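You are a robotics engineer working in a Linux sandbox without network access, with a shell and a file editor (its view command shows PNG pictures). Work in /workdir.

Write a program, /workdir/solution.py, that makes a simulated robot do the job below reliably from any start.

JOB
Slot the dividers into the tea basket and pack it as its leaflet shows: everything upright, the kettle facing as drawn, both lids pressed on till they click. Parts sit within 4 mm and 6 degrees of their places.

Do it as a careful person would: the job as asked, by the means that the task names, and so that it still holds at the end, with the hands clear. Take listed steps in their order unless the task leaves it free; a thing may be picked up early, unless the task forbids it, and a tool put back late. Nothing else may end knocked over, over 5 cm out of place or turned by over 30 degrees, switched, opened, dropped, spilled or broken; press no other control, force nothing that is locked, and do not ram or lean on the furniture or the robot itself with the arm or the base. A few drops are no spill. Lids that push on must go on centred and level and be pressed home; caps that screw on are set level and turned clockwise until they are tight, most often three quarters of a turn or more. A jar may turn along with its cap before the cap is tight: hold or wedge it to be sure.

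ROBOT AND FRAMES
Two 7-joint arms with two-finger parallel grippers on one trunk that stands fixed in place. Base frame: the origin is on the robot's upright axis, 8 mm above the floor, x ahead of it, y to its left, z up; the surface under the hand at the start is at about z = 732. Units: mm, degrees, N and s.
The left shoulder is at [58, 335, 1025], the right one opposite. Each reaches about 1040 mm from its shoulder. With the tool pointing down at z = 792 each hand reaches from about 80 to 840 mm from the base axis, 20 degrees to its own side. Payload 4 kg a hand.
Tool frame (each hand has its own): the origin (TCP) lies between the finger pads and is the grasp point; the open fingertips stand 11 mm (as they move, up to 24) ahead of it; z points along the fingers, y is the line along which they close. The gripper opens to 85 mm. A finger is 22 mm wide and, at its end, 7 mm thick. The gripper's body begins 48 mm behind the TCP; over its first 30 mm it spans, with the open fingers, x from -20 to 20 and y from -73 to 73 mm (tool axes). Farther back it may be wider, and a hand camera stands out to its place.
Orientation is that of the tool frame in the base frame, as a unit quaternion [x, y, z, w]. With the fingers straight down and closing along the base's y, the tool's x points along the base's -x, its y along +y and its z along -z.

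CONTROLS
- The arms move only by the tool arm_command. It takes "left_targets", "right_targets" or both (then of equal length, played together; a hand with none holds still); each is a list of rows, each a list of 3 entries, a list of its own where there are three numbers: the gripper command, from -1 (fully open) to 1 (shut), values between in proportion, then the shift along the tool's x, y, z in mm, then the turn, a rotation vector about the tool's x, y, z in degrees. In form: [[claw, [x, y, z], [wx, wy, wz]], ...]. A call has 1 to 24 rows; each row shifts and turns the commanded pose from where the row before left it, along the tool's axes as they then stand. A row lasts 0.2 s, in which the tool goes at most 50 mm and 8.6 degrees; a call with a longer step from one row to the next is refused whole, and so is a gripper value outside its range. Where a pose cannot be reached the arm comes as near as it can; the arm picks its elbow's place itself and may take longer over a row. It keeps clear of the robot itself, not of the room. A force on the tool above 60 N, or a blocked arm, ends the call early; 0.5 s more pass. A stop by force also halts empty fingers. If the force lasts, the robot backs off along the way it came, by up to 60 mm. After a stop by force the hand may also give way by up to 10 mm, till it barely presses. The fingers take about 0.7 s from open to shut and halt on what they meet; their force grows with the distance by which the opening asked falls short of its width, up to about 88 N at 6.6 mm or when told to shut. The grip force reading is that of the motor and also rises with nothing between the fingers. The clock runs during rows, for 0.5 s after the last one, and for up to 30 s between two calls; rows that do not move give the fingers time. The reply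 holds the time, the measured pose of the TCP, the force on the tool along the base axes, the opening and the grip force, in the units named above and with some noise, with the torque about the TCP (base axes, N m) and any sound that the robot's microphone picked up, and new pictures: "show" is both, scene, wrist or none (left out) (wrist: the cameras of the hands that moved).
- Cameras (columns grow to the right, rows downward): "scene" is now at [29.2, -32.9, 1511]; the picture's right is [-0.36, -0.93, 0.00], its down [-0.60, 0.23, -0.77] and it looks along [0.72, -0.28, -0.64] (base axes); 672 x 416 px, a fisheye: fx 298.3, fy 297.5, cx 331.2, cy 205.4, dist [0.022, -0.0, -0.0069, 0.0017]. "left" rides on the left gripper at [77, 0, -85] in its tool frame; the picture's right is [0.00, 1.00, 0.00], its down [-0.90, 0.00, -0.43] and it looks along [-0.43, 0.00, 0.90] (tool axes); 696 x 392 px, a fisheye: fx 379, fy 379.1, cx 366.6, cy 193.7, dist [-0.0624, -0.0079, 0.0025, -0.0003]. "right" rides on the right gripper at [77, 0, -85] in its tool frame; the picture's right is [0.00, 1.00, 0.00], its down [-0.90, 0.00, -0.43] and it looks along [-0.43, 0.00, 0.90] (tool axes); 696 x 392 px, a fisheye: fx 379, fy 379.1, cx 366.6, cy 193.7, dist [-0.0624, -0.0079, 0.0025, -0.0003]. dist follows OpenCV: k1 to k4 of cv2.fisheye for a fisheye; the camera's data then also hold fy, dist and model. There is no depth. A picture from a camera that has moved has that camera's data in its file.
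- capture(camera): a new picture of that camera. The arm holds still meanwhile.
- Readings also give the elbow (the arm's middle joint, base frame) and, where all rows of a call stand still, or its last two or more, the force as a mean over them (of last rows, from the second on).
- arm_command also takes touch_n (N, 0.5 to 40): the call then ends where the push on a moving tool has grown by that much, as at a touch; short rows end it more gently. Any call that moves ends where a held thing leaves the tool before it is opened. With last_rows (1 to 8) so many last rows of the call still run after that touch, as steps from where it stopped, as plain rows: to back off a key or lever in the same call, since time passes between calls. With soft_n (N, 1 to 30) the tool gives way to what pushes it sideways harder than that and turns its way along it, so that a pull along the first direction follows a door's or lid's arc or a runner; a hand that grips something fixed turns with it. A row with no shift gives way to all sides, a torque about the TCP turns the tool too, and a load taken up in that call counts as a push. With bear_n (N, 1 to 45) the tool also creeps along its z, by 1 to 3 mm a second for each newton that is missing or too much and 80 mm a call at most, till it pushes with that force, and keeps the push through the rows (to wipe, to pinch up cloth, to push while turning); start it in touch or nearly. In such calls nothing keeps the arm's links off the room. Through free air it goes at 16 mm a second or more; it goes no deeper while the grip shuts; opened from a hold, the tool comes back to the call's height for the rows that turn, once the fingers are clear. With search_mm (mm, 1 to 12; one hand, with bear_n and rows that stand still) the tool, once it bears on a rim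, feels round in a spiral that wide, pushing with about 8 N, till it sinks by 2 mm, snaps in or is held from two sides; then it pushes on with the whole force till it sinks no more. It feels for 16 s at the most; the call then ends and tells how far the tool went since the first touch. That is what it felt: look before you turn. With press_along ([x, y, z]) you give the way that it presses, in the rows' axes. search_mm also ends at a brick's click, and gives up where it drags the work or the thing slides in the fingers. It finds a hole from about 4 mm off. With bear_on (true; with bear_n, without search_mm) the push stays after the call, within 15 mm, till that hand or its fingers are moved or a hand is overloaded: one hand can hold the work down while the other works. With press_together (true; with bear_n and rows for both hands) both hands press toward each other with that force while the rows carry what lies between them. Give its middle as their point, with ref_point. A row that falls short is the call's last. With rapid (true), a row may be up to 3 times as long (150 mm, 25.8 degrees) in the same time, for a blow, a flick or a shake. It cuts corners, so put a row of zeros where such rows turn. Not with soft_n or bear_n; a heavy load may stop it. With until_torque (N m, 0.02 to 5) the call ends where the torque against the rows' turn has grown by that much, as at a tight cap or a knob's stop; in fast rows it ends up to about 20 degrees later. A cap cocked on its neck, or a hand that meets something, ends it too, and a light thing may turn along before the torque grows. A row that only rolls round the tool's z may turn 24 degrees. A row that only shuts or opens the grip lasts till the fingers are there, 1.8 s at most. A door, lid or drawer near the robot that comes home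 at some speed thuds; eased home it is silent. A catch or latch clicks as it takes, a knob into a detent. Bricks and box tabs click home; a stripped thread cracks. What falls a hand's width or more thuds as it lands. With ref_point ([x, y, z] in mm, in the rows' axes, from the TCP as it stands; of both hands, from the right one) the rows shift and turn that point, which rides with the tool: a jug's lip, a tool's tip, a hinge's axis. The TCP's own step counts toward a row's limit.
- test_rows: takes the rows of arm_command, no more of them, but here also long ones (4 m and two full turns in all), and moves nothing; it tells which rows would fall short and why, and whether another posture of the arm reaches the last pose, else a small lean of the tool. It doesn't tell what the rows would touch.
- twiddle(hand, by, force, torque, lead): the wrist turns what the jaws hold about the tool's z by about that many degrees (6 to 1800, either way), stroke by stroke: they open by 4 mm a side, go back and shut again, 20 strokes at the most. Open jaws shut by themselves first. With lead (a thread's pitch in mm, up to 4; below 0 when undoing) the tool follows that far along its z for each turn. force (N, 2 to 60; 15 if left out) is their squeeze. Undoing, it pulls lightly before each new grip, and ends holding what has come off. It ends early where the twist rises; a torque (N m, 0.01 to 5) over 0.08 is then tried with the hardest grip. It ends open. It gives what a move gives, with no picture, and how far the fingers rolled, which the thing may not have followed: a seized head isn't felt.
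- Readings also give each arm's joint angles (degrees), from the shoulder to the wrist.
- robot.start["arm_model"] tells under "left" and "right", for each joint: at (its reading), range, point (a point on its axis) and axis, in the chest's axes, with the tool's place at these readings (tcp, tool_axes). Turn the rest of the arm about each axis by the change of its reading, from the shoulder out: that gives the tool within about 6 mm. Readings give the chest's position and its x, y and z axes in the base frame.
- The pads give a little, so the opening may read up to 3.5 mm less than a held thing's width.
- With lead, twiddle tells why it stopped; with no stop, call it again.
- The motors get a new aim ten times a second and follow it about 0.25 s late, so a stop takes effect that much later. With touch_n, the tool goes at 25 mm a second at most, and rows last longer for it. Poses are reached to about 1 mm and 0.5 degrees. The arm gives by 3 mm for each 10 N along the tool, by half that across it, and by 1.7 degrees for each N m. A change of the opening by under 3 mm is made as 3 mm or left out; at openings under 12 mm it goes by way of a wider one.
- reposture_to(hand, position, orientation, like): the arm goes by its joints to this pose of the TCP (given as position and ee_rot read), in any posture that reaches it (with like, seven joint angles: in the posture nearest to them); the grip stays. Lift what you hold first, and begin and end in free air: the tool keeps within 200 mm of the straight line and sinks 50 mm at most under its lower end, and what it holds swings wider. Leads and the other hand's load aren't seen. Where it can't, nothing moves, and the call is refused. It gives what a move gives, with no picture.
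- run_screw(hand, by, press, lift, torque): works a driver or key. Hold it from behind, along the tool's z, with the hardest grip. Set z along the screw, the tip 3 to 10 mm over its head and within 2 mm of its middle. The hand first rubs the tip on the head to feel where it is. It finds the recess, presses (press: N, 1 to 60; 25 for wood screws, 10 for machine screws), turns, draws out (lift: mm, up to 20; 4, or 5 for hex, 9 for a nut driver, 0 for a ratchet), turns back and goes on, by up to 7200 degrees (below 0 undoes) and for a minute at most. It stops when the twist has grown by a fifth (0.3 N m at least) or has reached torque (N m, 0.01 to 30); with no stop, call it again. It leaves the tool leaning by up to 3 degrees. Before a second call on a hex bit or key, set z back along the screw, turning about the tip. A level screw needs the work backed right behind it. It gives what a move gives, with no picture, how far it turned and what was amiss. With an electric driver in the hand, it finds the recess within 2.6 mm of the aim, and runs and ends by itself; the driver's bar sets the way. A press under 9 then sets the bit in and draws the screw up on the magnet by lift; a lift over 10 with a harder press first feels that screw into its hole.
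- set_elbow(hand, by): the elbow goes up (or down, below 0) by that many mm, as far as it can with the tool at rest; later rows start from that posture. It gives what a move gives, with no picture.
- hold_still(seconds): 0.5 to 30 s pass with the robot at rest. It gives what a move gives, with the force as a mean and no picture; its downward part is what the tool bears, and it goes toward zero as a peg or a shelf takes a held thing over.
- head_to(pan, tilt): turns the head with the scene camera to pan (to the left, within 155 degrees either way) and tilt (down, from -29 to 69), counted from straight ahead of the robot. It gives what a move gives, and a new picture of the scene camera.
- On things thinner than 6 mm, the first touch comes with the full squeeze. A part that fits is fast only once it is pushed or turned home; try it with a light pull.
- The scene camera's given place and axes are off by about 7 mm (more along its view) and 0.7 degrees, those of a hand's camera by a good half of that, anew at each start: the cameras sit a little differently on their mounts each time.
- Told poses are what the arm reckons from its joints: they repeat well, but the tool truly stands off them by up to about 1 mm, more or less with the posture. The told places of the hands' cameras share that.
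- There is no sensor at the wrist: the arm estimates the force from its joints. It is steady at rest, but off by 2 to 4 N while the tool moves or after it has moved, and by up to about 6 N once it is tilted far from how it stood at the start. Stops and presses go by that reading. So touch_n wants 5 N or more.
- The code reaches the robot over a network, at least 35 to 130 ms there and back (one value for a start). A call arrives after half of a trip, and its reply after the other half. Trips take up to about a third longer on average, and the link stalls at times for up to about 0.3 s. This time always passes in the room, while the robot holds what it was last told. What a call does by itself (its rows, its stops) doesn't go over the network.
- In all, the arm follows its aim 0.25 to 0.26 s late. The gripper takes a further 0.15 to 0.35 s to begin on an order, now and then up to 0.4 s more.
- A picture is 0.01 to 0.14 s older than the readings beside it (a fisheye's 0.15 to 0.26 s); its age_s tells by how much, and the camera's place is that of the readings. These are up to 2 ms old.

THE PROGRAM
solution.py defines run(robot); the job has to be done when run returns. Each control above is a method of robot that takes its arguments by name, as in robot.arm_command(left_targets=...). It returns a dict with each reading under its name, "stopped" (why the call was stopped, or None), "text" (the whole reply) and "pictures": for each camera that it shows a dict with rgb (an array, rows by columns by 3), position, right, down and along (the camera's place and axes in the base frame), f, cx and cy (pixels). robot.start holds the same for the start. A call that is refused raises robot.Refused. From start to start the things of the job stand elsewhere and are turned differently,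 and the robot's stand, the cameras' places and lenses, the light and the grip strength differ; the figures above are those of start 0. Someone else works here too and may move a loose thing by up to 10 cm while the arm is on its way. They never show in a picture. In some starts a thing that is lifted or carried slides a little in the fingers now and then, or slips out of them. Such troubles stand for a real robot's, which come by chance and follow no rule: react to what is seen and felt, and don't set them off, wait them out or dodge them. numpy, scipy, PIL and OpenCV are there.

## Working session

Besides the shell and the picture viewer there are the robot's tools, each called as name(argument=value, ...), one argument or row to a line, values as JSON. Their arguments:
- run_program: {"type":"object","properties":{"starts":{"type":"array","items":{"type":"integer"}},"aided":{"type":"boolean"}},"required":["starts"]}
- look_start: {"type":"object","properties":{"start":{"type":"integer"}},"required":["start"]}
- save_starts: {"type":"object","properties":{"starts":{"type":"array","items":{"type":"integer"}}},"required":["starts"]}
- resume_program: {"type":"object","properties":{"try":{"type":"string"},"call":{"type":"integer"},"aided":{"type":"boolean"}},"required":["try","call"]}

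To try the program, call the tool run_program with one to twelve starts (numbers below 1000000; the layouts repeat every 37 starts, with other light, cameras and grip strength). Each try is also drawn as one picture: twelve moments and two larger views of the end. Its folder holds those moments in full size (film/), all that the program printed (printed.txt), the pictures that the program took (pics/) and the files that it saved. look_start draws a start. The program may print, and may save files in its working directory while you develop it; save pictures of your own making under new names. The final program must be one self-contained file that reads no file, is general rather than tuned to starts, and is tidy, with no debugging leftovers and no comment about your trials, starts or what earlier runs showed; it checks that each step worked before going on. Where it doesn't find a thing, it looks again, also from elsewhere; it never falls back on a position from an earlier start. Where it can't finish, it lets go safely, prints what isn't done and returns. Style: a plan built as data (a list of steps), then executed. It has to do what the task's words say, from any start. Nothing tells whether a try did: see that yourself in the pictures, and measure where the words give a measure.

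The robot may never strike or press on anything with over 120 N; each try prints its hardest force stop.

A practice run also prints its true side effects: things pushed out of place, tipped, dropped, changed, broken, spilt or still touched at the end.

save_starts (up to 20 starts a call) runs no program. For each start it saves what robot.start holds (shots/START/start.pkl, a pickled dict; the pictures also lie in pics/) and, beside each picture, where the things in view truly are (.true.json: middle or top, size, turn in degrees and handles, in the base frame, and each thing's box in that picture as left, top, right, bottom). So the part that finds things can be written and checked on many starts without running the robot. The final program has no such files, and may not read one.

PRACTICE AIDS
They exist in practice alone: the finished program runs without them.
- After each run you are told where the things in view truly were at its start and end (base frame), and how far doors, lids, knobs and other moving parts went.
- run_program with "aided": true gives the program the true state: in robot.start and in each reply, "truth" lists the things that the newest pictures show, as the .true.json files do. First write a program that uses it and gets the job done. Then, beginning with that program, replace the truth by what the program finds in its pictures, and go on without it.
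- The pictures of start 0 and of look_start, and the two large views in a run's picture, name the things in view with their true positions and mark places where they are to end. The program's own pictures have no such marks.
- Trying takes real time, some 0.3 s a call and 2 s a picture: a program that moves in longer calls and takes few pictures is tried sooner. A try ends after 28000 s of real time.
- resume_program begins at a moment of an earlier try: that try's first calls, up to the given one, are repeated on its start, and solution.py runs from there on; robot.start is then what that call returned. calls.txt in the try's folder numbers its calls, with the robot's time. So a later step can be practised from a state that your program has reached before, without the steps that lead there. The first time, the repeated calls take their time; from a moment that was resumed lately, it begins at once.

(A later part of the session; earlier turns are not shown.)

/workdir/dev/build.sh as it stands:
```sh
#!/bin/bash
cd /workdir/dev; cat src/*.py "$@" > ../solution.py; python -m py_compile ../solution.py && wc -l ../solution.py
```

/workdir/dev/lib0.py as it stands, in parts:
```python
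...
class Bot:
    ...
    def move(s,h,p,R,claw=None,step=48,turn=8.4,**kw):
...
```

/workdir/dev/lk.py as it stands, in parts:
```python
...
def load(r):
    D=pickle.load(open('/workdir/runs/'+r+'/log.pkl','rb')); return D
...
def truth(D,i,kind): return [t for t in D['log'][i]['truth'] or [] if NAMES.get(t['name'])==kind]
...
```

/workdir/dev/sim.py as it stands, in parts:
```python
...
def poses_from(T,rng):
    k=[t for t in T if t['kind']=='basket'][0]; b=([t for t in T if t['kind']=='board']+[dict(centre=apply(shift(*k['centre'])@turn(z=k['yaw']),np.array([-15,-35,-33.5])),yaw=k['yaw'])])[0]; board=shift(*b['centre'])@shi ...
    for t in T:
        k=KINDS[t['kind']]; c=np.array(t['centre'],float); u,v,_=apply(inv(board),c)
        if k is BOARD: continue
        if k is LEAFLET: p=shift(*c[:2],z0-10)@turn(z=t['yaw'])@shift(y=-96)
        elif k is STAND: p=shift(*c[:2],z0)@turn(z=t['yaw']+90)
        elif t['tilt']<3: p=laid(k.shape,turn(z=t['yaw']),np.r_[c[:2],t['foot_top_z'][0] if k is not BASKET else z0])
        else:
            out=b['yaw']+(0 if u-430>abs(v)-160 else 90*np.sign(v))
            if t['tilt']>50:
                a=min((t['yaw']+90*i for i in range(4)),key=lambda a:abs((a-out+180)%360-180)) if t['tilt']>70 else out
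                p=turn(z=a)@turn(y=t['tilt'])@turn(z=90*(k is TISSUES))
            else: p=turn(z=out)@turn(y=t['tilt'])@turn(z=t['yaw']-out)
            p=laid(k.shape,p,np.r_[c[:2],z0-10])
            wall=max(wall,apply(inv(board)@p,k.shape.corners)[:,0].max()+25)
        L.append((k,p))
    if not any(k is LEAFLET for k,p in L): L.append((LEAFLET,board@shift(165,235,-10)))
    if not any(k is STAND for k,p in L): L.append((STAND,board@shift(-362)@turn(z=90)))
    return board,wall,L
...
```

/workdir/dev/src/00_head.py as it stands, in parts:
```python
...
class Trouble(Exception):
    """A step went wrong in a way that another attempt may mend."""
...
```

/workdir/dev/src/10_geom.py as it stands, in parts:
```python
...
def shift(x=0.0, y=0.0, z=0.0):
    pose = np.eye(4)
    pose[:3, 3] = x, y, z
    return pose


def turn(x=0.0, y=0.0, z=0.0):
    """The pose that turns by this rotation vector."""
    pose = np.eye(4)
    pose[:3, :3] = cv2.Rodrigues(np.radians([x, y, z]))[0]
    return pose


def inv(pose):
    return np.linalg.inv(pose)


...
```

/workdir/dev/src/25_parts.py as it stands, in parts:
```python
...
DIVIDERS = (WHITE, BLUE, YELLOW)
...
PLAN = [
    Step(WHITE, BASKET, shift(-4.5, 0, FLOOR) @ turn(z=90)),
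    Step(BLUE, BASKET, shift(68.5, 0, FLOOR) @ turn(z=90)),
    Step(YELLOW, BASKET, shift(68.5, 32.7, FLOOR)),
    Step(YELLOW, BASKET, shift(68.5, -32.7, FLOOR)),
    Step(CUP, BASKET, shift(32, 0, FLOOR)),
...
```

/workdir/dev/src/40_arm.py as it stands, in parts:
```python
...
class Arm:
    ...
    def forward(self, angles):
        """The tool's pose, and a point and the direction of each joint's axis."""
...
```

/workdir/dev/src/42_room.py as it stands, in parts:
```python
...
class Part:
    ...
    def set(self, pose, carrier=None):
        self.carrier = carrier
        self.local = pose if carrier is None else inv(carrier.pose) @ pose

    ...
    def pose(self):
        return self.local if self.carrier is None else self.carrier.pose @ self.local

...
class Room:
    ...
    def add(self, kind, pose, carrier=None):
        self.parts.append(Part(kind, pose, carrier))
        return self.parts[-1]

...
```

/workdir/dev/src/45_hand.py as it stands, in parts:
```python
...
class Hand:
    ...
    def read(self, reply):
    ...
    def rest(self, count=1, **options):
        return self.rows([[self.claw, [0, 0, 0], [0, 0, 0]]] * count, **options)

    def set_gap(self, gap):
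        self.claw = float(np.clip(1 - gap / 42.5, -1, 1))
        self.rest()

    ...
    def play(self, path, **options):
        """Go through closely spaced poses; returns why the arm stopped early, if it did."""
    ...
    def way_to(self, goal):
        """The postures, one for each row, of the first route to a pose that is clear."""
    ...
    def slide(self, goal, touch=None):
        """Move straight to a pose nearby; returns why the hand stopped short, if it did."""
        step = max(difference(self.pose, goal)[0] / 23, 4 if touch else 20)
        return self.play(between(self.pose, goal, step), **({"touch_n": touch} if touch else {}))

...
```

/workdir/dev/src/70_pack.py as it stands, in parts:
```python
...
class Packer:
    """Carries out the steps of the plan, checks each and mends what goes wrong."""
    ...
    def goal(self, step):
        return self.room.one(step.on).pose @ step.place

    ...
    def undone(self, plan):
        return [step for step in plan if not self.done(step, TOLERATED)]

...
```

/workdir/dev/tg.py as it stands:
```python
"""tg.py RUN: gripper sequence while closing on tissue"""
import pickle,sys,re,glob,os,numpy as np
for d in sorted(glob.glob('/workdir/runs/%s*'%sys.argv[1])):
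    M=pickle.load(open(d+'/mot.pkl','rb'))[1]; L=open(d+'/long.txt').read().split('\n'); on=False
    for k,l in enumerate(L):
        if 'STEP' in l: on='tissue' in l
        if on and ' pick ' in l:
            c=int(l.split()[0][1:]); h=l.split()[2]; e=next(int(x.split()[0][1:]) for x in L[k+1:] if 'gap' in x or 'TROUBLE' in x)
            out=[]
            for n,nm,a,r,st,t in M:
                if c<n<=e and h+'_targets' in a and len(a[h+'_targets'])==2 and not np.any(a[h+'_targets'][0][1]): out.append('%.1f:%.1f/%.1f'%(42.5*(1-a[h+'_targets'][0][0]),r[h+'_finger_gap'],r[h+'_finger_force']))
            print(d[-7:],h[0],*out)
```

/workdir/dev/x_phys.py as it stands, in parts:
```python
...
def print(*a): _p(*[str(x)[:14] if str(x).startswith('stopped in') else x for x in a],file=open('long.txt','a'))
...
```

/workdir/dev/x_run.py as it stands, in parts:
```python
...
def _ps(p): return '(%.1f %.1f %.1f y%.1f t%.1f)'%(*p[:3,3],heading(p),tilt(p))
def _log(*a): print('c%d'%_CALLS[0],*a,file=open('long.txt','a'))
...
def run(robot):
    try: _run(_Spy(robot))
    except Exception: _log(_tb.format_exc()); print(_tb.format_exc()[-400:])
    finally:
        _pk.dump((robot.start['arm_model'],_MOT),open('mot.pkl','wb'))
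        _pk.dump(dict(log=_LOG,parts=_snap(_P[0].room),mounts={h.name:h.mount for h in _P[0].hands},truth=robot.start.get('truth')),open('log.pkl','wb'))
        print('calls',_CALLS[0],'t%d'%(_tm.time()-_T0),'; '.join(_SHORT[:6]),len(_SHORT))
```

run_program(
  starts=[54,49,40,68],
  aided=true,
)

```text
start 54: the program ran to its end; ended at 912 s after 749 calls; force stops 0; side effects: none; picture: runs/025_start54/film.png
truly, at the start (base frame, mm): purple tea basket middle [548.0, 73.0, 784.0], turned -80.0 degrees; short yellow divider middle [439.0, 489.0, 784.0], turned 10.0 degrees; notched blue divider middle [445.0, 455.0, 784.0], turned 10.0 degrees; short yellow divider middle [451.0, 422.0, 784.0], turned 10.0 degrees; plain white divider middle [457.0, 388.0, 784.0], turned 10.0 degrees; small travel kettle middle [530.0, 317.0, 816.0], turned -80.0 degrees; small tea glass middle [694.0, -126.0, 798.0], turned 75.0 degrees; small fluted cup middle [565.0, -167.0, 789.0], turned 100.0 degrees; small tea glass middle [670.0, -236.0, 798.0], turned -36.0 degrees; small fluted cup middle [623.0, -420.0, 772.0], turned -172.0 degrees; square sugar tub middle [428.0, -115.0, 786.0], turned 24.0 degrees; blue tissue pack middle [547.0, -261.0, 796.0], turned -60.0 degrees; black kettle lid middle [320.0, 262.0, 772.0], turned 25.0 degrees; pink tub lid middle [415.0, -329.0, 760.0], turned 75.0 degrees; wooden packing board middle [511.0, 82.0, 751.0], turned -80.0 degrees; divider stand middle [448.0, 438.0, 765.0], turned -80.0 degrees
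truly, at the end (base frame, mm): purple tea basket middle [546.0, 70.0, 784.0], turned -80.0 degrees; short yellow divider middle [590.0, 8.0, 782.0], turned -79.0 degrees; notched blue divider middle [558.0, 2.0, 782.0], turned 10.0 degrees; short yellow divider middle [526.0, -4.0, 782.0], turned -80.0 degrees; plain white divider middle [546.0, 74.0, 782.0], turned 10.0 degrees; small travel kettle middle [533.0, 141.0, 820.0], turned -80.0 degrees; small tea glass middle [630.0, -22.0, 802.0], turned 76.0 degrees; small fluted cup middle [552.0, 38.0, 793.0], turned 97.0 degrees; small tea glass middle [617.0, 49.0, 802.0], turned -35.0 degrees; small fluted cup middle [564.0, -35.0, 793.0], turned 88.0 degrees; square sugar tub middle [488.0, 27.0, 790.0], turned 9.0 degrees; blue tissue pack middle [500.0, -45.0, 800.0], turned -80.0 degrees; black kettle lid middle [549.0, 143.0, 889.0], turned 25.0 degrees; pink tub lid middle [488.0, 27.0, 819.0], turned 100.0 degrees; divider stand middle [448.0, 439.0, 765.0], turned -80.0 degrees; chrome thumb nut middle [493.0, 594.0, 755.0], turned 99.0 degrees
The basket is packed.
calls 749 t1303  0

start 49: the program ran to its end; ended at 861 s after 660 calls; force stops 0; side effects: none; picture: runs/025_start49/film.png
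truly, at the start (base frame, mm): purple tea basket middle [513.0, 12.0, 787.0], turned -85.0 degrees; short yellow divider middle [444.0, 436.0, 787.0], turned 5.0 degrees; notched blue divider middle [446.0, 402.0, 787.0], turned 5.0 degrees; short yellow divider middle [449.0, 368.0, 787.0], turned 5.0 degrees; plain white divider middle [452.0, 334.0, 787.0], turned 5.0 degrees; small travel kettle middle [517.0, 256.0, 819.0], turned -85.0 degrees; small tea glass middle [612.0, -247.0, 801.0], turned -120.0 degrees; small fluted cup middle [515.0, -252.0, 792.0], turned -156.0 degrees; small tea glass middle [616.0, -326.0, 801.0], turned 95.0 degrees; small fluted cup middle [546.0, -349.0, 792.0], turned 8.0 degrees; square sugar tub middle [320.0, -316.0, 783.0], turned 4.0 degrees; blue tissue pack middle [368.0, 108.0, 799.0], turned -71.0 degrees; black kettle lid middle [381.0, 246.0, 775.0], turned -167.0 degrees; pink tub lid middle [321.0, -109.0, 763.0], turned 160.0 degrees; wooden packing board middle [477.0, 24.0, 754.0], turned -85.0 degrees; divider stand middle [448.0, 385.0, 768.0], turned -85.0 degrees
truly, at the end (base frame, mm): purple tea basket middle [516.0, 15.0, 787.0], turned -85.0 degrees; short yellow divider middle [555.0, -51.0, 785.0], turned 95.0 degrees; notched blue divider middle [523.0, -53.0, 785.0], turned 5.0 degrees; short yellow divider middle [490.0, -56.0, 785.0], turned 96.0 degrees; plain white divider middle [516.0, 19.0, 785.0], turned 5.0 degrees; small travel kettle middle [508.0, 86.0, 823.0], turned -84.0 degrees; small tea glass middle [585.0, -9.0, 805.0], turned 179.0 degrees; small fluted cup middle [527.0, -90.0, 796.0], turned 157.0 degrees; small tea glass middle [592.0, -83.0, 805.0], turned 97.0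 degrees; small fluted cup middle [519.0, -17.0, 796.0], turned 6.0 degrees; square sugar tub middle [455.0, -23.0, 793.0], turned 6.0 degrees; blue tissue pack middle [461.0, -96.0, 803.0], turned -85.0 degrees; black kettle lid middle [524.0, 88.0, 892.0], turned -167.0 degrees; pink tub lid middle [455.0, -23.0, 822.0], turned -174.0 degrees; divider stand middle [448.0, 385.0, 768.0], turned -85.0 degrees; chrome thumb nut middle [524.0, 591.0, 758.0], turned 92.0 degrees
The basket is packed.
calls 660 t1150  0

start 40: the program ran to its end; ended at 945 s after 744 calls; force stops 0; side effects: none; picture: runs/025_start40/film.png
truly, at the start (base frame, mm): purple tea basket middle [597.0, -20.0, 781.0], turned -99.0 degrees; short yellow divider middle [622.0, 421.0, 781.0], turned -11.0 degrees; notched blue divider middle [616.0, 388.0, 781.0], turned -11.0 degrees; short yellow divider middle [609.0, 354.0, 781.0], turned -11.0 degrees; plain white divider middle [602.0, 321.0, 781.0], turned -11.0 degrees; small travel kettle middle [644.0, 228.0, 814.0], turned -101.0 degrees; small tea glass middle [609.0, -266.0, 795.0], turned -44.0 degrees; small fluted cup middle [516.0, -293.0, 786.0], turned -114.0 degrees; small tea glass middle [662.0, -370.0, 780.0], turned 126.0 degrees; small fluted cup middle [460.0, -404.0, 786.0], turned -112.0 degrees; square sugar tub middle [363.0, -255.0, 783.0], turned 50.0 degrees; blue tissue pack middle [306.0, -82.0, 757.0], turned -100.0 degrees; black kettle lid middle [404.0, 45.0, 769.0], turned 19.0 degrees; pink tub lid middle [309.0, -335.0, 758.0], turned -150.0 degrees; wooden packing board middle [541.0, 16.0, 748.0], turned -101.0 degrees; divider stand middle [612.0, 371.0, 762.0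], turned -101.0 degrees
truly, at the end (base frame, mm): purple tea basket middle [600.0, -19.0, 781.0], turned -99.0 degrees; short yellow divider middle [622.0, -92.0, 779.0], turned 81.0 degrees; notched blue divider middle [590.0, -88.0, 779.0], turned 171.0 degrees; short yellow divider middle [558.0, -83.0, 779.0], turned 81.0 degrees; plain white divider middle [600.0, -15.0, 779.0], turned -9.0 degrees; small travel kettle middle [611.0, 52.0, 818.0], turned -97.0 degrees; small tea glass middle [661.0, -61.0, 799.0], turned -50.0 degrees; small fluted cup middle [595.0, -51.0, 790.0], turned -113.0 degrees; small tea glass middle [650.0, -132.0, 799.0], turned 105.0 degrees; small fluted cup middle [585.0, -123.0, 790.0], turned -110.0 degrees; square sugar tub middle [529.0, -40.0, 787.0], turned 80.0 degrees; blue tissue pack middle [520.0, -113.0, 797.0], turned -99.0 degrees; black kettle lid middle [627.0, 50.0, 886.0], turned 21.0 degrees; pink tub lid middle [529.0, -40.0, 816.0], turned 171.0 degrees; divider stand middle [612.0, 371.0, 762.0], turned -101.0 degrees
The basket is packed.
calls 744 t1374  0

start 68: the program ran to its end; ended at 1070 s after 799 calls; force stops 0; side effects: none; picture: runs/025_start68/film.png
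truly, at the start (base frame, mm): purple tea basket middle [672.0, 33.0, 782.0], turned -77.0 degrees; short yellow divider middle [521.0, 429.0, 782.0], turned 13.0 degrees; notched blue divider middle [528.0, 396.0, 782.0], turned 13.0 degrees; short yellow divider middle [536.0, 363.0, 782.0], turned 13.0 degrees; plain white divider middle [543.0, 330.0, 782.0], turned 13.0 degrees; small travel kettle middle [620.0, 262.0, 814.0], turned -77.0 degrees; small tea glass middle [799.0, -164.0, 796.0], turned -106.0 degrees; small fluted cup middle [820.0, -275.0, 787.0], turned -120.0 degrees; small tea glass middle [847.0, -448.0, 768.0], turned 12.0 degrees; small fluted cup middle [727.0, -469.0, 771.0], turned 6.0 degrees; square sugar tub middle [482.0, -258.0, 774.0], turned -59.0 degrees; blue tissue pack middle [654.0, -264.0, 794.0], turned -37.0 degrees; black kettle lid middle [429.0, 189.0, 770.0], turned -126.0 degrees; pink tub lid middle [566.0, -429.0, 757.0], turned 20.0 degrees; wooden packing board middle [613.0, 27.0, 749.0], turned -77.0 degrees; divider stand middle [532.0, 380.0, 763.0], turned -77.0 degrees
truly, at the end (base frame, mm): purple tea basket middle [670.0, 41.0, 782.0], turned -77.0 degrees; short yellow divider middle [717.0, -19.0, 780.0], turned 103.0 degrees; notched blue divider middle [685.0, -26.0, 780.0], turned -167.0 degrees; short yellow divider middle [653.0, -33.0, 780.0], turned 104.0 degrees; plain white divider middle [669.0, 45.0, 780.0], turned 13.0 degrees; small travel kettle middle [652.0, 112.0, 818.0], turned -76.0 degrees; small tea glass middle [741.0, 25.0, 800.0], turned -107.0 degrees; small fluted cup middle [677.0, 10.0, 791.0], turned -120.0 degrees; small tea glass middle [758.0, -45.0, 800.0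], turned -18.0 degrees; small fluted cup middle [693.0, -60.0, 791.0], turned -1.0 degrees; square sugar tub middle [614.0, -5.0, 788.0], turned -77.0 degrees; blue tissue pack middle [630.0, -76.0, 798.0], turned -77.0 degrees; black kettle lid middle [667.0, 116.0, 887.0], turned -127.0 degrees; pink tub lid middle [614.0, -5.0, 817.0], turned 103.0 degrees; divider stand middle [532.0, 380.0, 763.0], turned -77.0 degrees
The basket is packed.
calls 799 t1509  0
```

```bash
cd /workdir/dev; python tg.py 025; cat > x_drop.py <<'E'


_PDROP={'divider':0.8,'other':0.45}; _dropped=set(); _rng=[None]
_pick=Packer.pick
def _pick2(self,move):
    had=move.hand.load; _pick(self,move); hand,part=move.hand,move.part
    if _rng[0] is None: _rng[0]=np.random.default_rng(int(abs(hand.pose[0,3]*1000)))
    rng=_rng[0]; key=len(self.undone(PLAN))
    if had or key in _dropped: return
    _dropped.add(key)
    if rng.random()>_PDROP['divider' if part.kind in DIVIDERS else 'other']: return
    k=int(rng.choice([0,0,1,2,3,4,5])); goal=shift(z=70)@move.goal@inv(part.local)
    if k: hand.play(list(hand.arm.forward(hand.way_to(goal))[0][:k]))
    hand.slide(shift(*rng.normal(0,5,2))@hand.pose@turn(y=rng.normal(0,5)))
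    c=hand.claw; _log('DROP',part.kind.name,k,_ps(part.pose)); _SHORT.append('c%d DROP %s'%(_CALLS[0],part.kind.name[:8])); hand.set_gap(hand.gap+(12 if hand.gap<12 else 5)); hand.claw=c; hand.rest(2)
    raise Trouble('dropped')
Packer.pick=_pick2
E
sed -i "s/'; '.join(_SHORT\[:6\])/'; '.join([x for x in _SHORT if 'dropped' not in x][:14])/" x_run.py; ./build.sh x_run.py x_drop.py
```

```text
start40 r 51.5:52.0/1.6 51.3:52.0/0.4 51.3:52.0/0.6 51.2:51.6/2.7
start40 r 51.5:52.0/1.5 51.3:52.0/0.8 51.3:52.0/0.6 51.2:51.6/2.1
start40 r 27.5:28.0/2.1
start49 l 27.5:28.1/1.5 27.3:28.1/0.8 27.3:27.7/2.9
start54 r 27.5:27.6/2.7
start68 r 27.5:27.6/2.0
2088 ../solution.py
```

run_program(
  starts=[1,2,4,7],
  aided=true,
)

```text
start 1: the program ran to its end; ended at 728 s after 441 calls; force stops 0; side effects: none; picture: runs/026_start1/film.png
truly, at the start (base frame, mm): purple tea basket middle [547.0, 26.0, 778.0], turned -77.0 degrees; short yellow divider middle [414.0, 434.0, 778.0], turned 13.0 degrees; notched blue divider middle [422.0, 401.0, 778.0], turned 13.0 degrees; short yellow divider middle [430.0, 368.0, 778.0], turned 13.0 degrees; plain white divider middle [438.0, 335.0, 778.0], turned 13.0 degrees; small travel kettle middle [514.0, 268.0, 811.0], turned -77.0 degrees; small tea glass middle [690.0, -170.0, 792.0], turned 5.0 degrees; small fluted cup middle [611.0, -231.0, 783.0], turned 12.0 degrees; small tea glass middle [701.0, -292.0, 792.0], turned 103.0 degrees; small fluted cup middle [613.0, -342.0, 783.0], turned 44.0 degrees; square sugar tub middle [441.0, -209.0, 780.0], turned -67.0 degrees; blue tissue pack middle [381.0, -8.0, 790.0], turned -12.0 degrees; black kettle lid middle [364.0, 213.0, 766.0], turned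 103.0 degrees; pink tub lid middle [472.0, -326.0, 757.0], turned 13.0 degrees; divider stand middle [426.0, 384.0, 759.0], turned -77.0 degrees; wooden packing board middle [510.0, 32.0, 745.0], turned -77.0 degrees
truly, at the end (base frame, mm): purple tea basket middle [543.0, 26.0, 778.0], turned -78.0 degrees; short yellow divider middle [414.0, 434.0, 778.0], turned 13.0 degrees; notched blue divider middle [426.0, 376.0, 777.0], turned 13.0 degrees; short yellow divider middle [430.0, 366.0, 778.0], turned 13.0 degrees; plain white divider middle [542.0, 29.0, 776.0], turned 12.0 degrees; small travel kettle middle [514.0, 268.0, 811.0], turned -77.0 degrees; small tea glass middle [690.0, -170.0, 792.0], turned 5.0 degrees; small fluted cup middle [611.0, -231.0, 783.0], turned 12.0 degrees; small tea glass middle [701.0, -292.0, 792.0], turned 103.0 degrees; small fluted cup middle [613.0, -342.0, 783.0], turned 44.0 degrees; square sugar tub middle [441.0, -209.0, 780.0], turned -67.0 degrees; blue tissue pack middle [381.0, -8.0, 790.0], turned -12.0 degrees; black kettle lid middle [364.0, 213.0, 766.0], turned 103.0 degrees; pink tub lid middle [472.0, -326.0, 757.0], turned 13.0 degrees; divider stand middle [426.0, 384.0, 759.0], turned -77.0 degrees; chrome thumb nut middle [477.0, 564.0, 749.0], turned 102.0 degrees
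Stopped: there is no way to move the blue divider.
Not done: blue divider, yellow divider, yellow divider, cup, cup, sugar tub, pink lid, tissue pack, glass, glass, kettle, kettle lid.
calls 441 t887 c91 DROP white di; c190 DROP blue div; c210 everywhere; c248 the blue divider is not to be found; c252 everywhere; c323 there is no way to move the blue divider; c340 there is no way to move the blue divider; c356 there is no way to move the blue divider; c371 there is no way to move the blue divider; c387 there is no way to move the blue divider; c404 there is no way to move the blue divider; c420 there is no way to move the blue divider; c435 there is no way to move the blue divider 15

start 2: the program ran to its end; ended at 2483 s after 1521 calls; force stops 0; side effects: none; picture: runs/026_start2/film.png
truly, at the start (base frame, mm): purple tea basket middle [510.0, -15.0, 781.0], turned -81.0 degrees; short yellow divider middle [409.0, 402.0, 781.0], turned 9.0 degrees; notched blue divider middle [414.0, 369.0, 781.0], turned 9.0 degrees; short yellow divider middle [419.0, 335.0, 781.0], turned 9.0 degrees; plain white divider middle [424.0, 302.0, 781.0], turned 9.0 degrees; small travel kettle middle [496.0, 229.0, 814.0], turned -81.0 degrees; small tea glass middle [638.0, -215.0, 795.0], turned 90.0 degrees; small fluted cup middle [513.0, -238.0, 786.0], turned 63.0 degrees; small tea glass middle [638.0, -344.0, 795.0], turned 99.0 degrees; small fluted cup middle [557.0, -327.0, 786.0], turned -70.0 degrees; square sugar tub middle [374.0, -286.0, 783.0], turned -111.0 degrees; blue tissue pack middle [303.0, 128.0, 793.0], turned -33.0 degrees; black kettle lid middle [327.0, -22.0, 769.0], turned -66.0 degrees; pink tub lid middle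 [621.0, -443.0, 755.0], turned 158.0 degrees; wooden packing board middle [473.0, -6.0, 748.0], turned -81.0 degrees; tea basket leaflet middle [807.0, -106.0, 876.0], turned -84.0 degrees
truly, at the end (base frame, mm): purple tea basket middle [509.0, -15.0, 781.0], turned -80.0 degrees; short yellow divider middle [554.0, -77.0, 779.0], turned 98.0 degrees; notched blue divider middle [521.0, -83.0, 779.0], turned 10.0 degrees; short yellow divider middle [489.0, -88.0, 779.0], turned -81.0 degrees; plain white divider middle [509.0, -10.0, 779.0], turned 10.0 degrees; small travel kettle middle [406.0, 201.0, 814.0], turned -79.0 degrees; small tea glass middle [638.0, -215.0, 795.0], turned 90.0 degrees; small fluted cup middle [515.0, -50.0, 790.0], turned 63.0 degrees; small tea glass middle [638.0, -344.0, 795.0], turned 99.0 degrees; small fluted cup middle [531.0, -118.0, 790.0], turned -11.0 degrees; square sugar tub middle [465.0, -122.0, 809.0], turned -80.0 degrees; blue tissue pack middle [303.0, 128.0, 793.0], turned -33.0 degrees; black kettle lid middle [327.0, -22.0, 769.0], turned -66.0 degrees; pink tub lid middle [621.0, -443.0, 755.0], turned 158.0 degrees; divider stand middle [417.0, 351.0, 762.0], turned -82.0 degrees; chrome thumb nut middle [482.0, 537.0, 752.0], turned 96.0 degrees
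Stopped: the sugar tub is not to be found.
Not done: cup, cup, sugar tub, pink lid, tissue pack, glass, glass, kettle, kettle lid.
calls 1521 t2688 c132 something is in the way at the white divider; c240 DROP yellow d; c317 DROP yellow d; c337 everywhere; c393 the yellow divider is not to be found; c399 everywhere; c459 the yellow divider is not to be found; c463 everywhere; c534 the yellow divider is not to be found; c538 everywhere; c593 handover; c750 DROP cup; c866 DROP sugar tu; c894 everywhere 35

start 4: the program ran to its end; ended at 813 s after 467 calls; force stops 0; side effects: none; picture: runs/026_start4/film.png
truly, at the start (base frame, mm): purple tea basket middle [587.0, 8.0, 784.0], turned -74.0 degrees; short yellow divider middle [432.0, 408.0, 783.0], turned 16.0 degrees; notched blue divider middle [442.0, 376.0, 783.0], turned 16.0 degrees; short yellow divider middle [452.0, 343.0, 783.0], turned 16.0 degrees; plain white divider middle [461.0, 311.0, 783.0], turned 16.0 degrees; small travel kettle middle [541.0, 248.0, 816.0], turned -74.0 degrees; small tea glass middle [727.0, -201.0, 798.0], turned 106.0 degrees; small fluted cup middle [655.0, -245.0, 788.0], turned 147.0 degrees; small tea glass middle [744.0, -326.0, 798.0], turned 74.0 degrees; small fluted cup middle [661.0, -330.0, 788.0], turned 106.0 degrees; square sugar tub middle [546.0, -270.0, 785.0], turned -161.0 degrees; blue tissue pack middle [471.0, -116.0, 795.0], turned 30.0 degrees; black kettle lid middle [392.0, 112.0, 771.0], turned -167.0 degrees; pink tub lid middle [578.0, -370.0, 762.0], turned 90.0 degrees; wooden packing board middle [549.0, 12.0, 750.0], turned -74.0 degrees; divider stand middle [447.0, 360.0, 764.0], turned -74.0 degrees
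truly, at the end (base frame, mm): purple tea basket middle [589.0, 9.0, 784.0], turned -74.0 degrees; short yellow divider middle [432.0, 408.0, 783.0], turned 16.0 degrees; notched blue divider middle [447.0, 360.0, 784.0], turned 16.0 degrees; short yellow divider middle [452.0, 341.0, 783.0], turned 16.0 degrees; plain white divider middle [587.0, 12.0, 781.0], turned 16.0 degrees; small travel kettle middle [541.0, 248.0, 816.0], turned -74.0 degrees; small tea glass middle [727.0, -201.0, 798.0], turned 106.0 degrees; small fluted cup middle [655.0, -245.0, 788.0], turned 147.0 degrees; small tea glass middle [744.0, -326.0, 798.0], turned 74.0 degrees; small fluted cup middle [661.0, -330.0, 788.0], turned 106.0 degrees; square sugar tub middle [546.0, -270.0, 785.0], turned -161.0 degrees; blue tissue pack middle [471.0, -116.0, 795.0], turned 30.0 degrees; black kettle lid middle [392.0, 112.0, 771.0], turned -167.0 degrees; pink tub lid middle [578.0, -370.0, 762.0], turned 90.0 degrees; divider stand middle [447.0, 360.0, 764.0], turned -74.0 degrees; chrome thumb nut middle [504.0, 528.0, 754.0], turned 103.0 degrees
Stopped: there is no way to lift the blue divider.
Not done: blue divider, yellow divider, yellow divider, cup, cup, sugar tub, pink lid, tissue pack, glass, glass, kettle, kettle lid.
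calls 467 t941 c82 DROP white di; c120 everywhere; c169 handover; c252 DROP blue div; c273 everywhere; c335 handover; c335 there is no way to lift the blue divider; c352 handover; c352 there is no way to lift the blue divider; c367 handover; c367 there is no way to lift the blue divider; c382 handover; c382 there is no way to lift the blue divider; c397 handover 25

start 7: the program ran to its end; ended at 894 s after 678 calls; force stops 0; side effects: none; picture: runs/026_start7/film.png
truly, at the start (base frame, mm): purple tea basket middle [550.0, 13.0, 779.0], turned -90.0 degrees; short yellow divider middle [515.0, 441.0, 778.0], turned 0.0 degrees; notched blue divider middle [515.0, 407.0, 778.0], turned 0.0 degrees; short yellow divider middle [515.0, 373.0, 778.0], turned 0.0 degrees; plain white divider middle [515.0, 339.0, 778.0], turned 0.0 degrees; small travel kettle middle [574.0, 256.0, 811.0], turned -90.0 degrees; small tea glass middle [625.0, -227.0, 793.0], turned 90.0 degrees; small fluted cup middle [525.0, -227.0, 783.0], turned 90.0 degrees; small tea glass middle [621.0, -306.0, 793.0], turned -155.0 degrees; small fluted cup middle [568.0, -399.0, 783.0], turned -178.0 degrees; square sugar tub middle [449.0, -237.0, 780.0], turned 104.0 degrees; blue tissue pack middle [389.0, -153.0, 790.0], turned -132.0 degrees; black kettle lid middle [365.0, 247.0, 766.0], turned -62.0 degrees; pink tub lid middle [392.0, -391.0, 757.0], turned -45.0 degrees; wooden packing board middle [515.0, 28.0, 745.0], turned -90.0 degrees; divider stand middle [515.0, 390.0, 759.0], turned -90.0 degrees
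truly, at the end (base frame, mm): purple tea basket middle [553.0, 29.0, 779.0], turned -88.0 degrees; short yellow divider middle [305.0, -329.0, 762.0], turned 130.0 degrees; notched blue divider middle [555.0, -40.0, 776.0], turned -178.0 degrees; short yellow divider middle [588.0, -39.0, 776.0], turned -88.0 degrees; plain white divider middle [552.0, 34.0, 776.0], turned 2.0 degrees; small travel kettle middle [574.0, 256.0, 811.0], turned -90.0 degrees; small tea glass middle [625.0, -227.0, 793.0], turned 90.0 degrees; small fluted cup middle [525.0, -227.0, 783.0], turned 90.0 degrees; small tea glass middle [621.0, -306.0, 793.0], turned -155.0 degrees; small fluted cup middle [568.0, -399.0, 783.0], turned -178.0 degrees; square sugar tub middle [449.0, -237.0, 780.0], turned 104.0 degrees; blue tissue pack middle [389.0, -153.0, 790.0], turned -132.0 degrees; black kettle lid middle [365.0, 247.0, 766.0], turned -62.0 degrees; pink tub lid middle [392.0, -391.0, 757.0], turned -45.0 degrees; divider stand middle [515.0, 385.0, 759.0], turned -89.0 degrees; chrome thumb nut middle [618.0, 532.0, 749.0], turned 87.0 degrees
Stopped: there is no way to move the yellow divider.
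Not done: yellow divider, cup, cup, sugar tub, pink lid, tissue pack, glass, glass, kettle, kettle lid.
calls 678 t1400 c138 DROP blue div; c167 handover; c247 DROP yellow d; c318 handover; c338 DROP yellow d; c368 handover; c520 the yellow divider does not go into its place; c536 there is no way to move the yellow divider; c562 there is no way to move the yellow divider; c584 there is no way to move the yellow divider; c606 there is no way to move the yellow divider; c627 there is no way to move the yellow divider; c649 there is no way to move the yellow divider; c670 there is no way to move the yellow divider 17
```

```bash
cd /workdir/dev; cat > dr.py <<'E'
"""dr.py RUNPREFIX: what happened after each harness drop"""
from lk import *
for d in sorted(glob.glob('/workdir/runs/%s*'%sys.argv[1])):
    D=load(os.path.basename(d)); L=open(d+'/long.txt').read().split('\n')
    for k,l in enumerate(L):
        if ' DROP ' not in l: continue
        c=int(l.split()[0][1:]); name=l.split('DROP ')[1].split('(')[0][:-3]; i=next(i for i,e in enumerate(D['log']) if e['call']>c)
        at=np.array(l.split('(')[1].split()[:3],float); T=[t for j in(i,i+1,i+2) for t in truth(D,j,name)]; t=min(T,key=lambda t:np.linalg.norm((t['centre']-at)[:2]),default=None)
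        own=next((x for x in L[k:] if ' add '+name+' (' in x),'')
        print(d[-7:],l.split('(')[0],'z%.0f'%at[2],'v',i,t and (t['centre'],t['yaw'],t['tilt'],t['foot_top_z']),'|',own.replace('  add '+name,''))
E
python dr.py 026
```

```text
_start1 c91 DROP white divider 3  z938 v 16 ([433.0, 326.0, 790.0], 12.0, 0, [768.0, 812.0]) | c121  (434.7 325.7 756.8 y12.2 t0.0)
_start1 c190 DROP blue divider 1  z857 v 35 ([426.0, 376.0, 777.0], 13.0, 27, [756.0, 797.0]) | c323  (424.1 385.1 757.3 y13.4 t27.5)
_start2 c240 DROP yellow divider 0  z820 v 35 ([415.0, 346.0, 781.0], 9.0, 0, [759.0, 803.0]) | c258  (415.5 346.2 759.4 y8.8 t0.0)
_start2 c317 DROP yellow divider 4  z920 v 46 ([429.0, 340.0, 773.0], 3.0, 90, [771.0, 774.0]) | c593  (429.9 318.2 772.5 y-176.7 t89.2)
_start2 c750 DROP cup 3  z862 v 117 ([475.0, -307.0, 780.0], -77.0, 89, [750.0, 811.0]) | c780  (508.7 -299.5 781.6 y-91.0 t90.0)
_start2 c866 DROP sugar tub 5  z836 v 137 ([465.0, -122.0, 809.0], -80.0, 51, [771.0, 847.0]) | 
_start4 c82 DROP white divider 4  z959 v 16 ([451.0, 319.0, 775.0], 17.0, 90, [773.0, 776.0]) | c169  (457.5 297.6 774.9 y-163.4 t89.9)
_start4 c252 DROP blue divider 0  z824 v 48 ([447.0, 360.0, 784.0], 16.0, 58, [771.0, 797.0]) | c335  (442.1 377.7 772.8 y16.5 t57.4)
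_start7 c138 DROP blue divider 3  z899 v 22 ([579.0, 344.0, 766.0], -3.0, 90, [750.0, 782.0]) | c167  (580.0 365.9 766.6 y-3.2 t89.9)
_start7 c247 DROP yellow divider 4  z898 v 38 ([544.0, 372.0, 778.0], 0.0, 7, [756.0, 800.0]) | c278  (570.8 363.3 766.7 y-1.1 t89.9)
_start7 c338 DROP yellow divider 0  z829 v 52 ([587.0, 347.0, 764.0], 2.0, 90, [750.0, 778.0]) | c368  (586.1 369.4 764.6 y2.0 t89.8)
```

```bash
cd /workdir/dev; cat build.sh; wc -l src/*; ls /workdir /workdir/runs 2>/dev/null | tail -30
```

```text
#!/bin/bash
cd /workdir/dev; cat src/*.py "$@" > ../solution.py; python -m py_compile ../solution.py && wc -l ../solution.py
   26 src/00_head.py
   67 src/10_geom.py
  162 src/20_shape.py
  235 src/25_parts.py
  266 src/30_vision.py
   98 src/40_arm.py
   95 src/42_room.py
  284 src/45_hand.py
  167 src/48_find.py
  188 src/50_survey.py
  122 src/60_choose.py
  289 src/70_pack.py
 1999 total
021_start22
021_start34
021_start49
021_start50
021_start56
021_start57
021_start65
021_start66
021_start69
021_start70
022_start69
023_start40
023_start46
023_start49
023_start54
023_start57
023_start58
023_start61
023_start67
023_start68
023_start69
024_start68
025_start40
025_start49
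025_start54
025_start68
026_start1
026_start2
026_start4
026_start7
```

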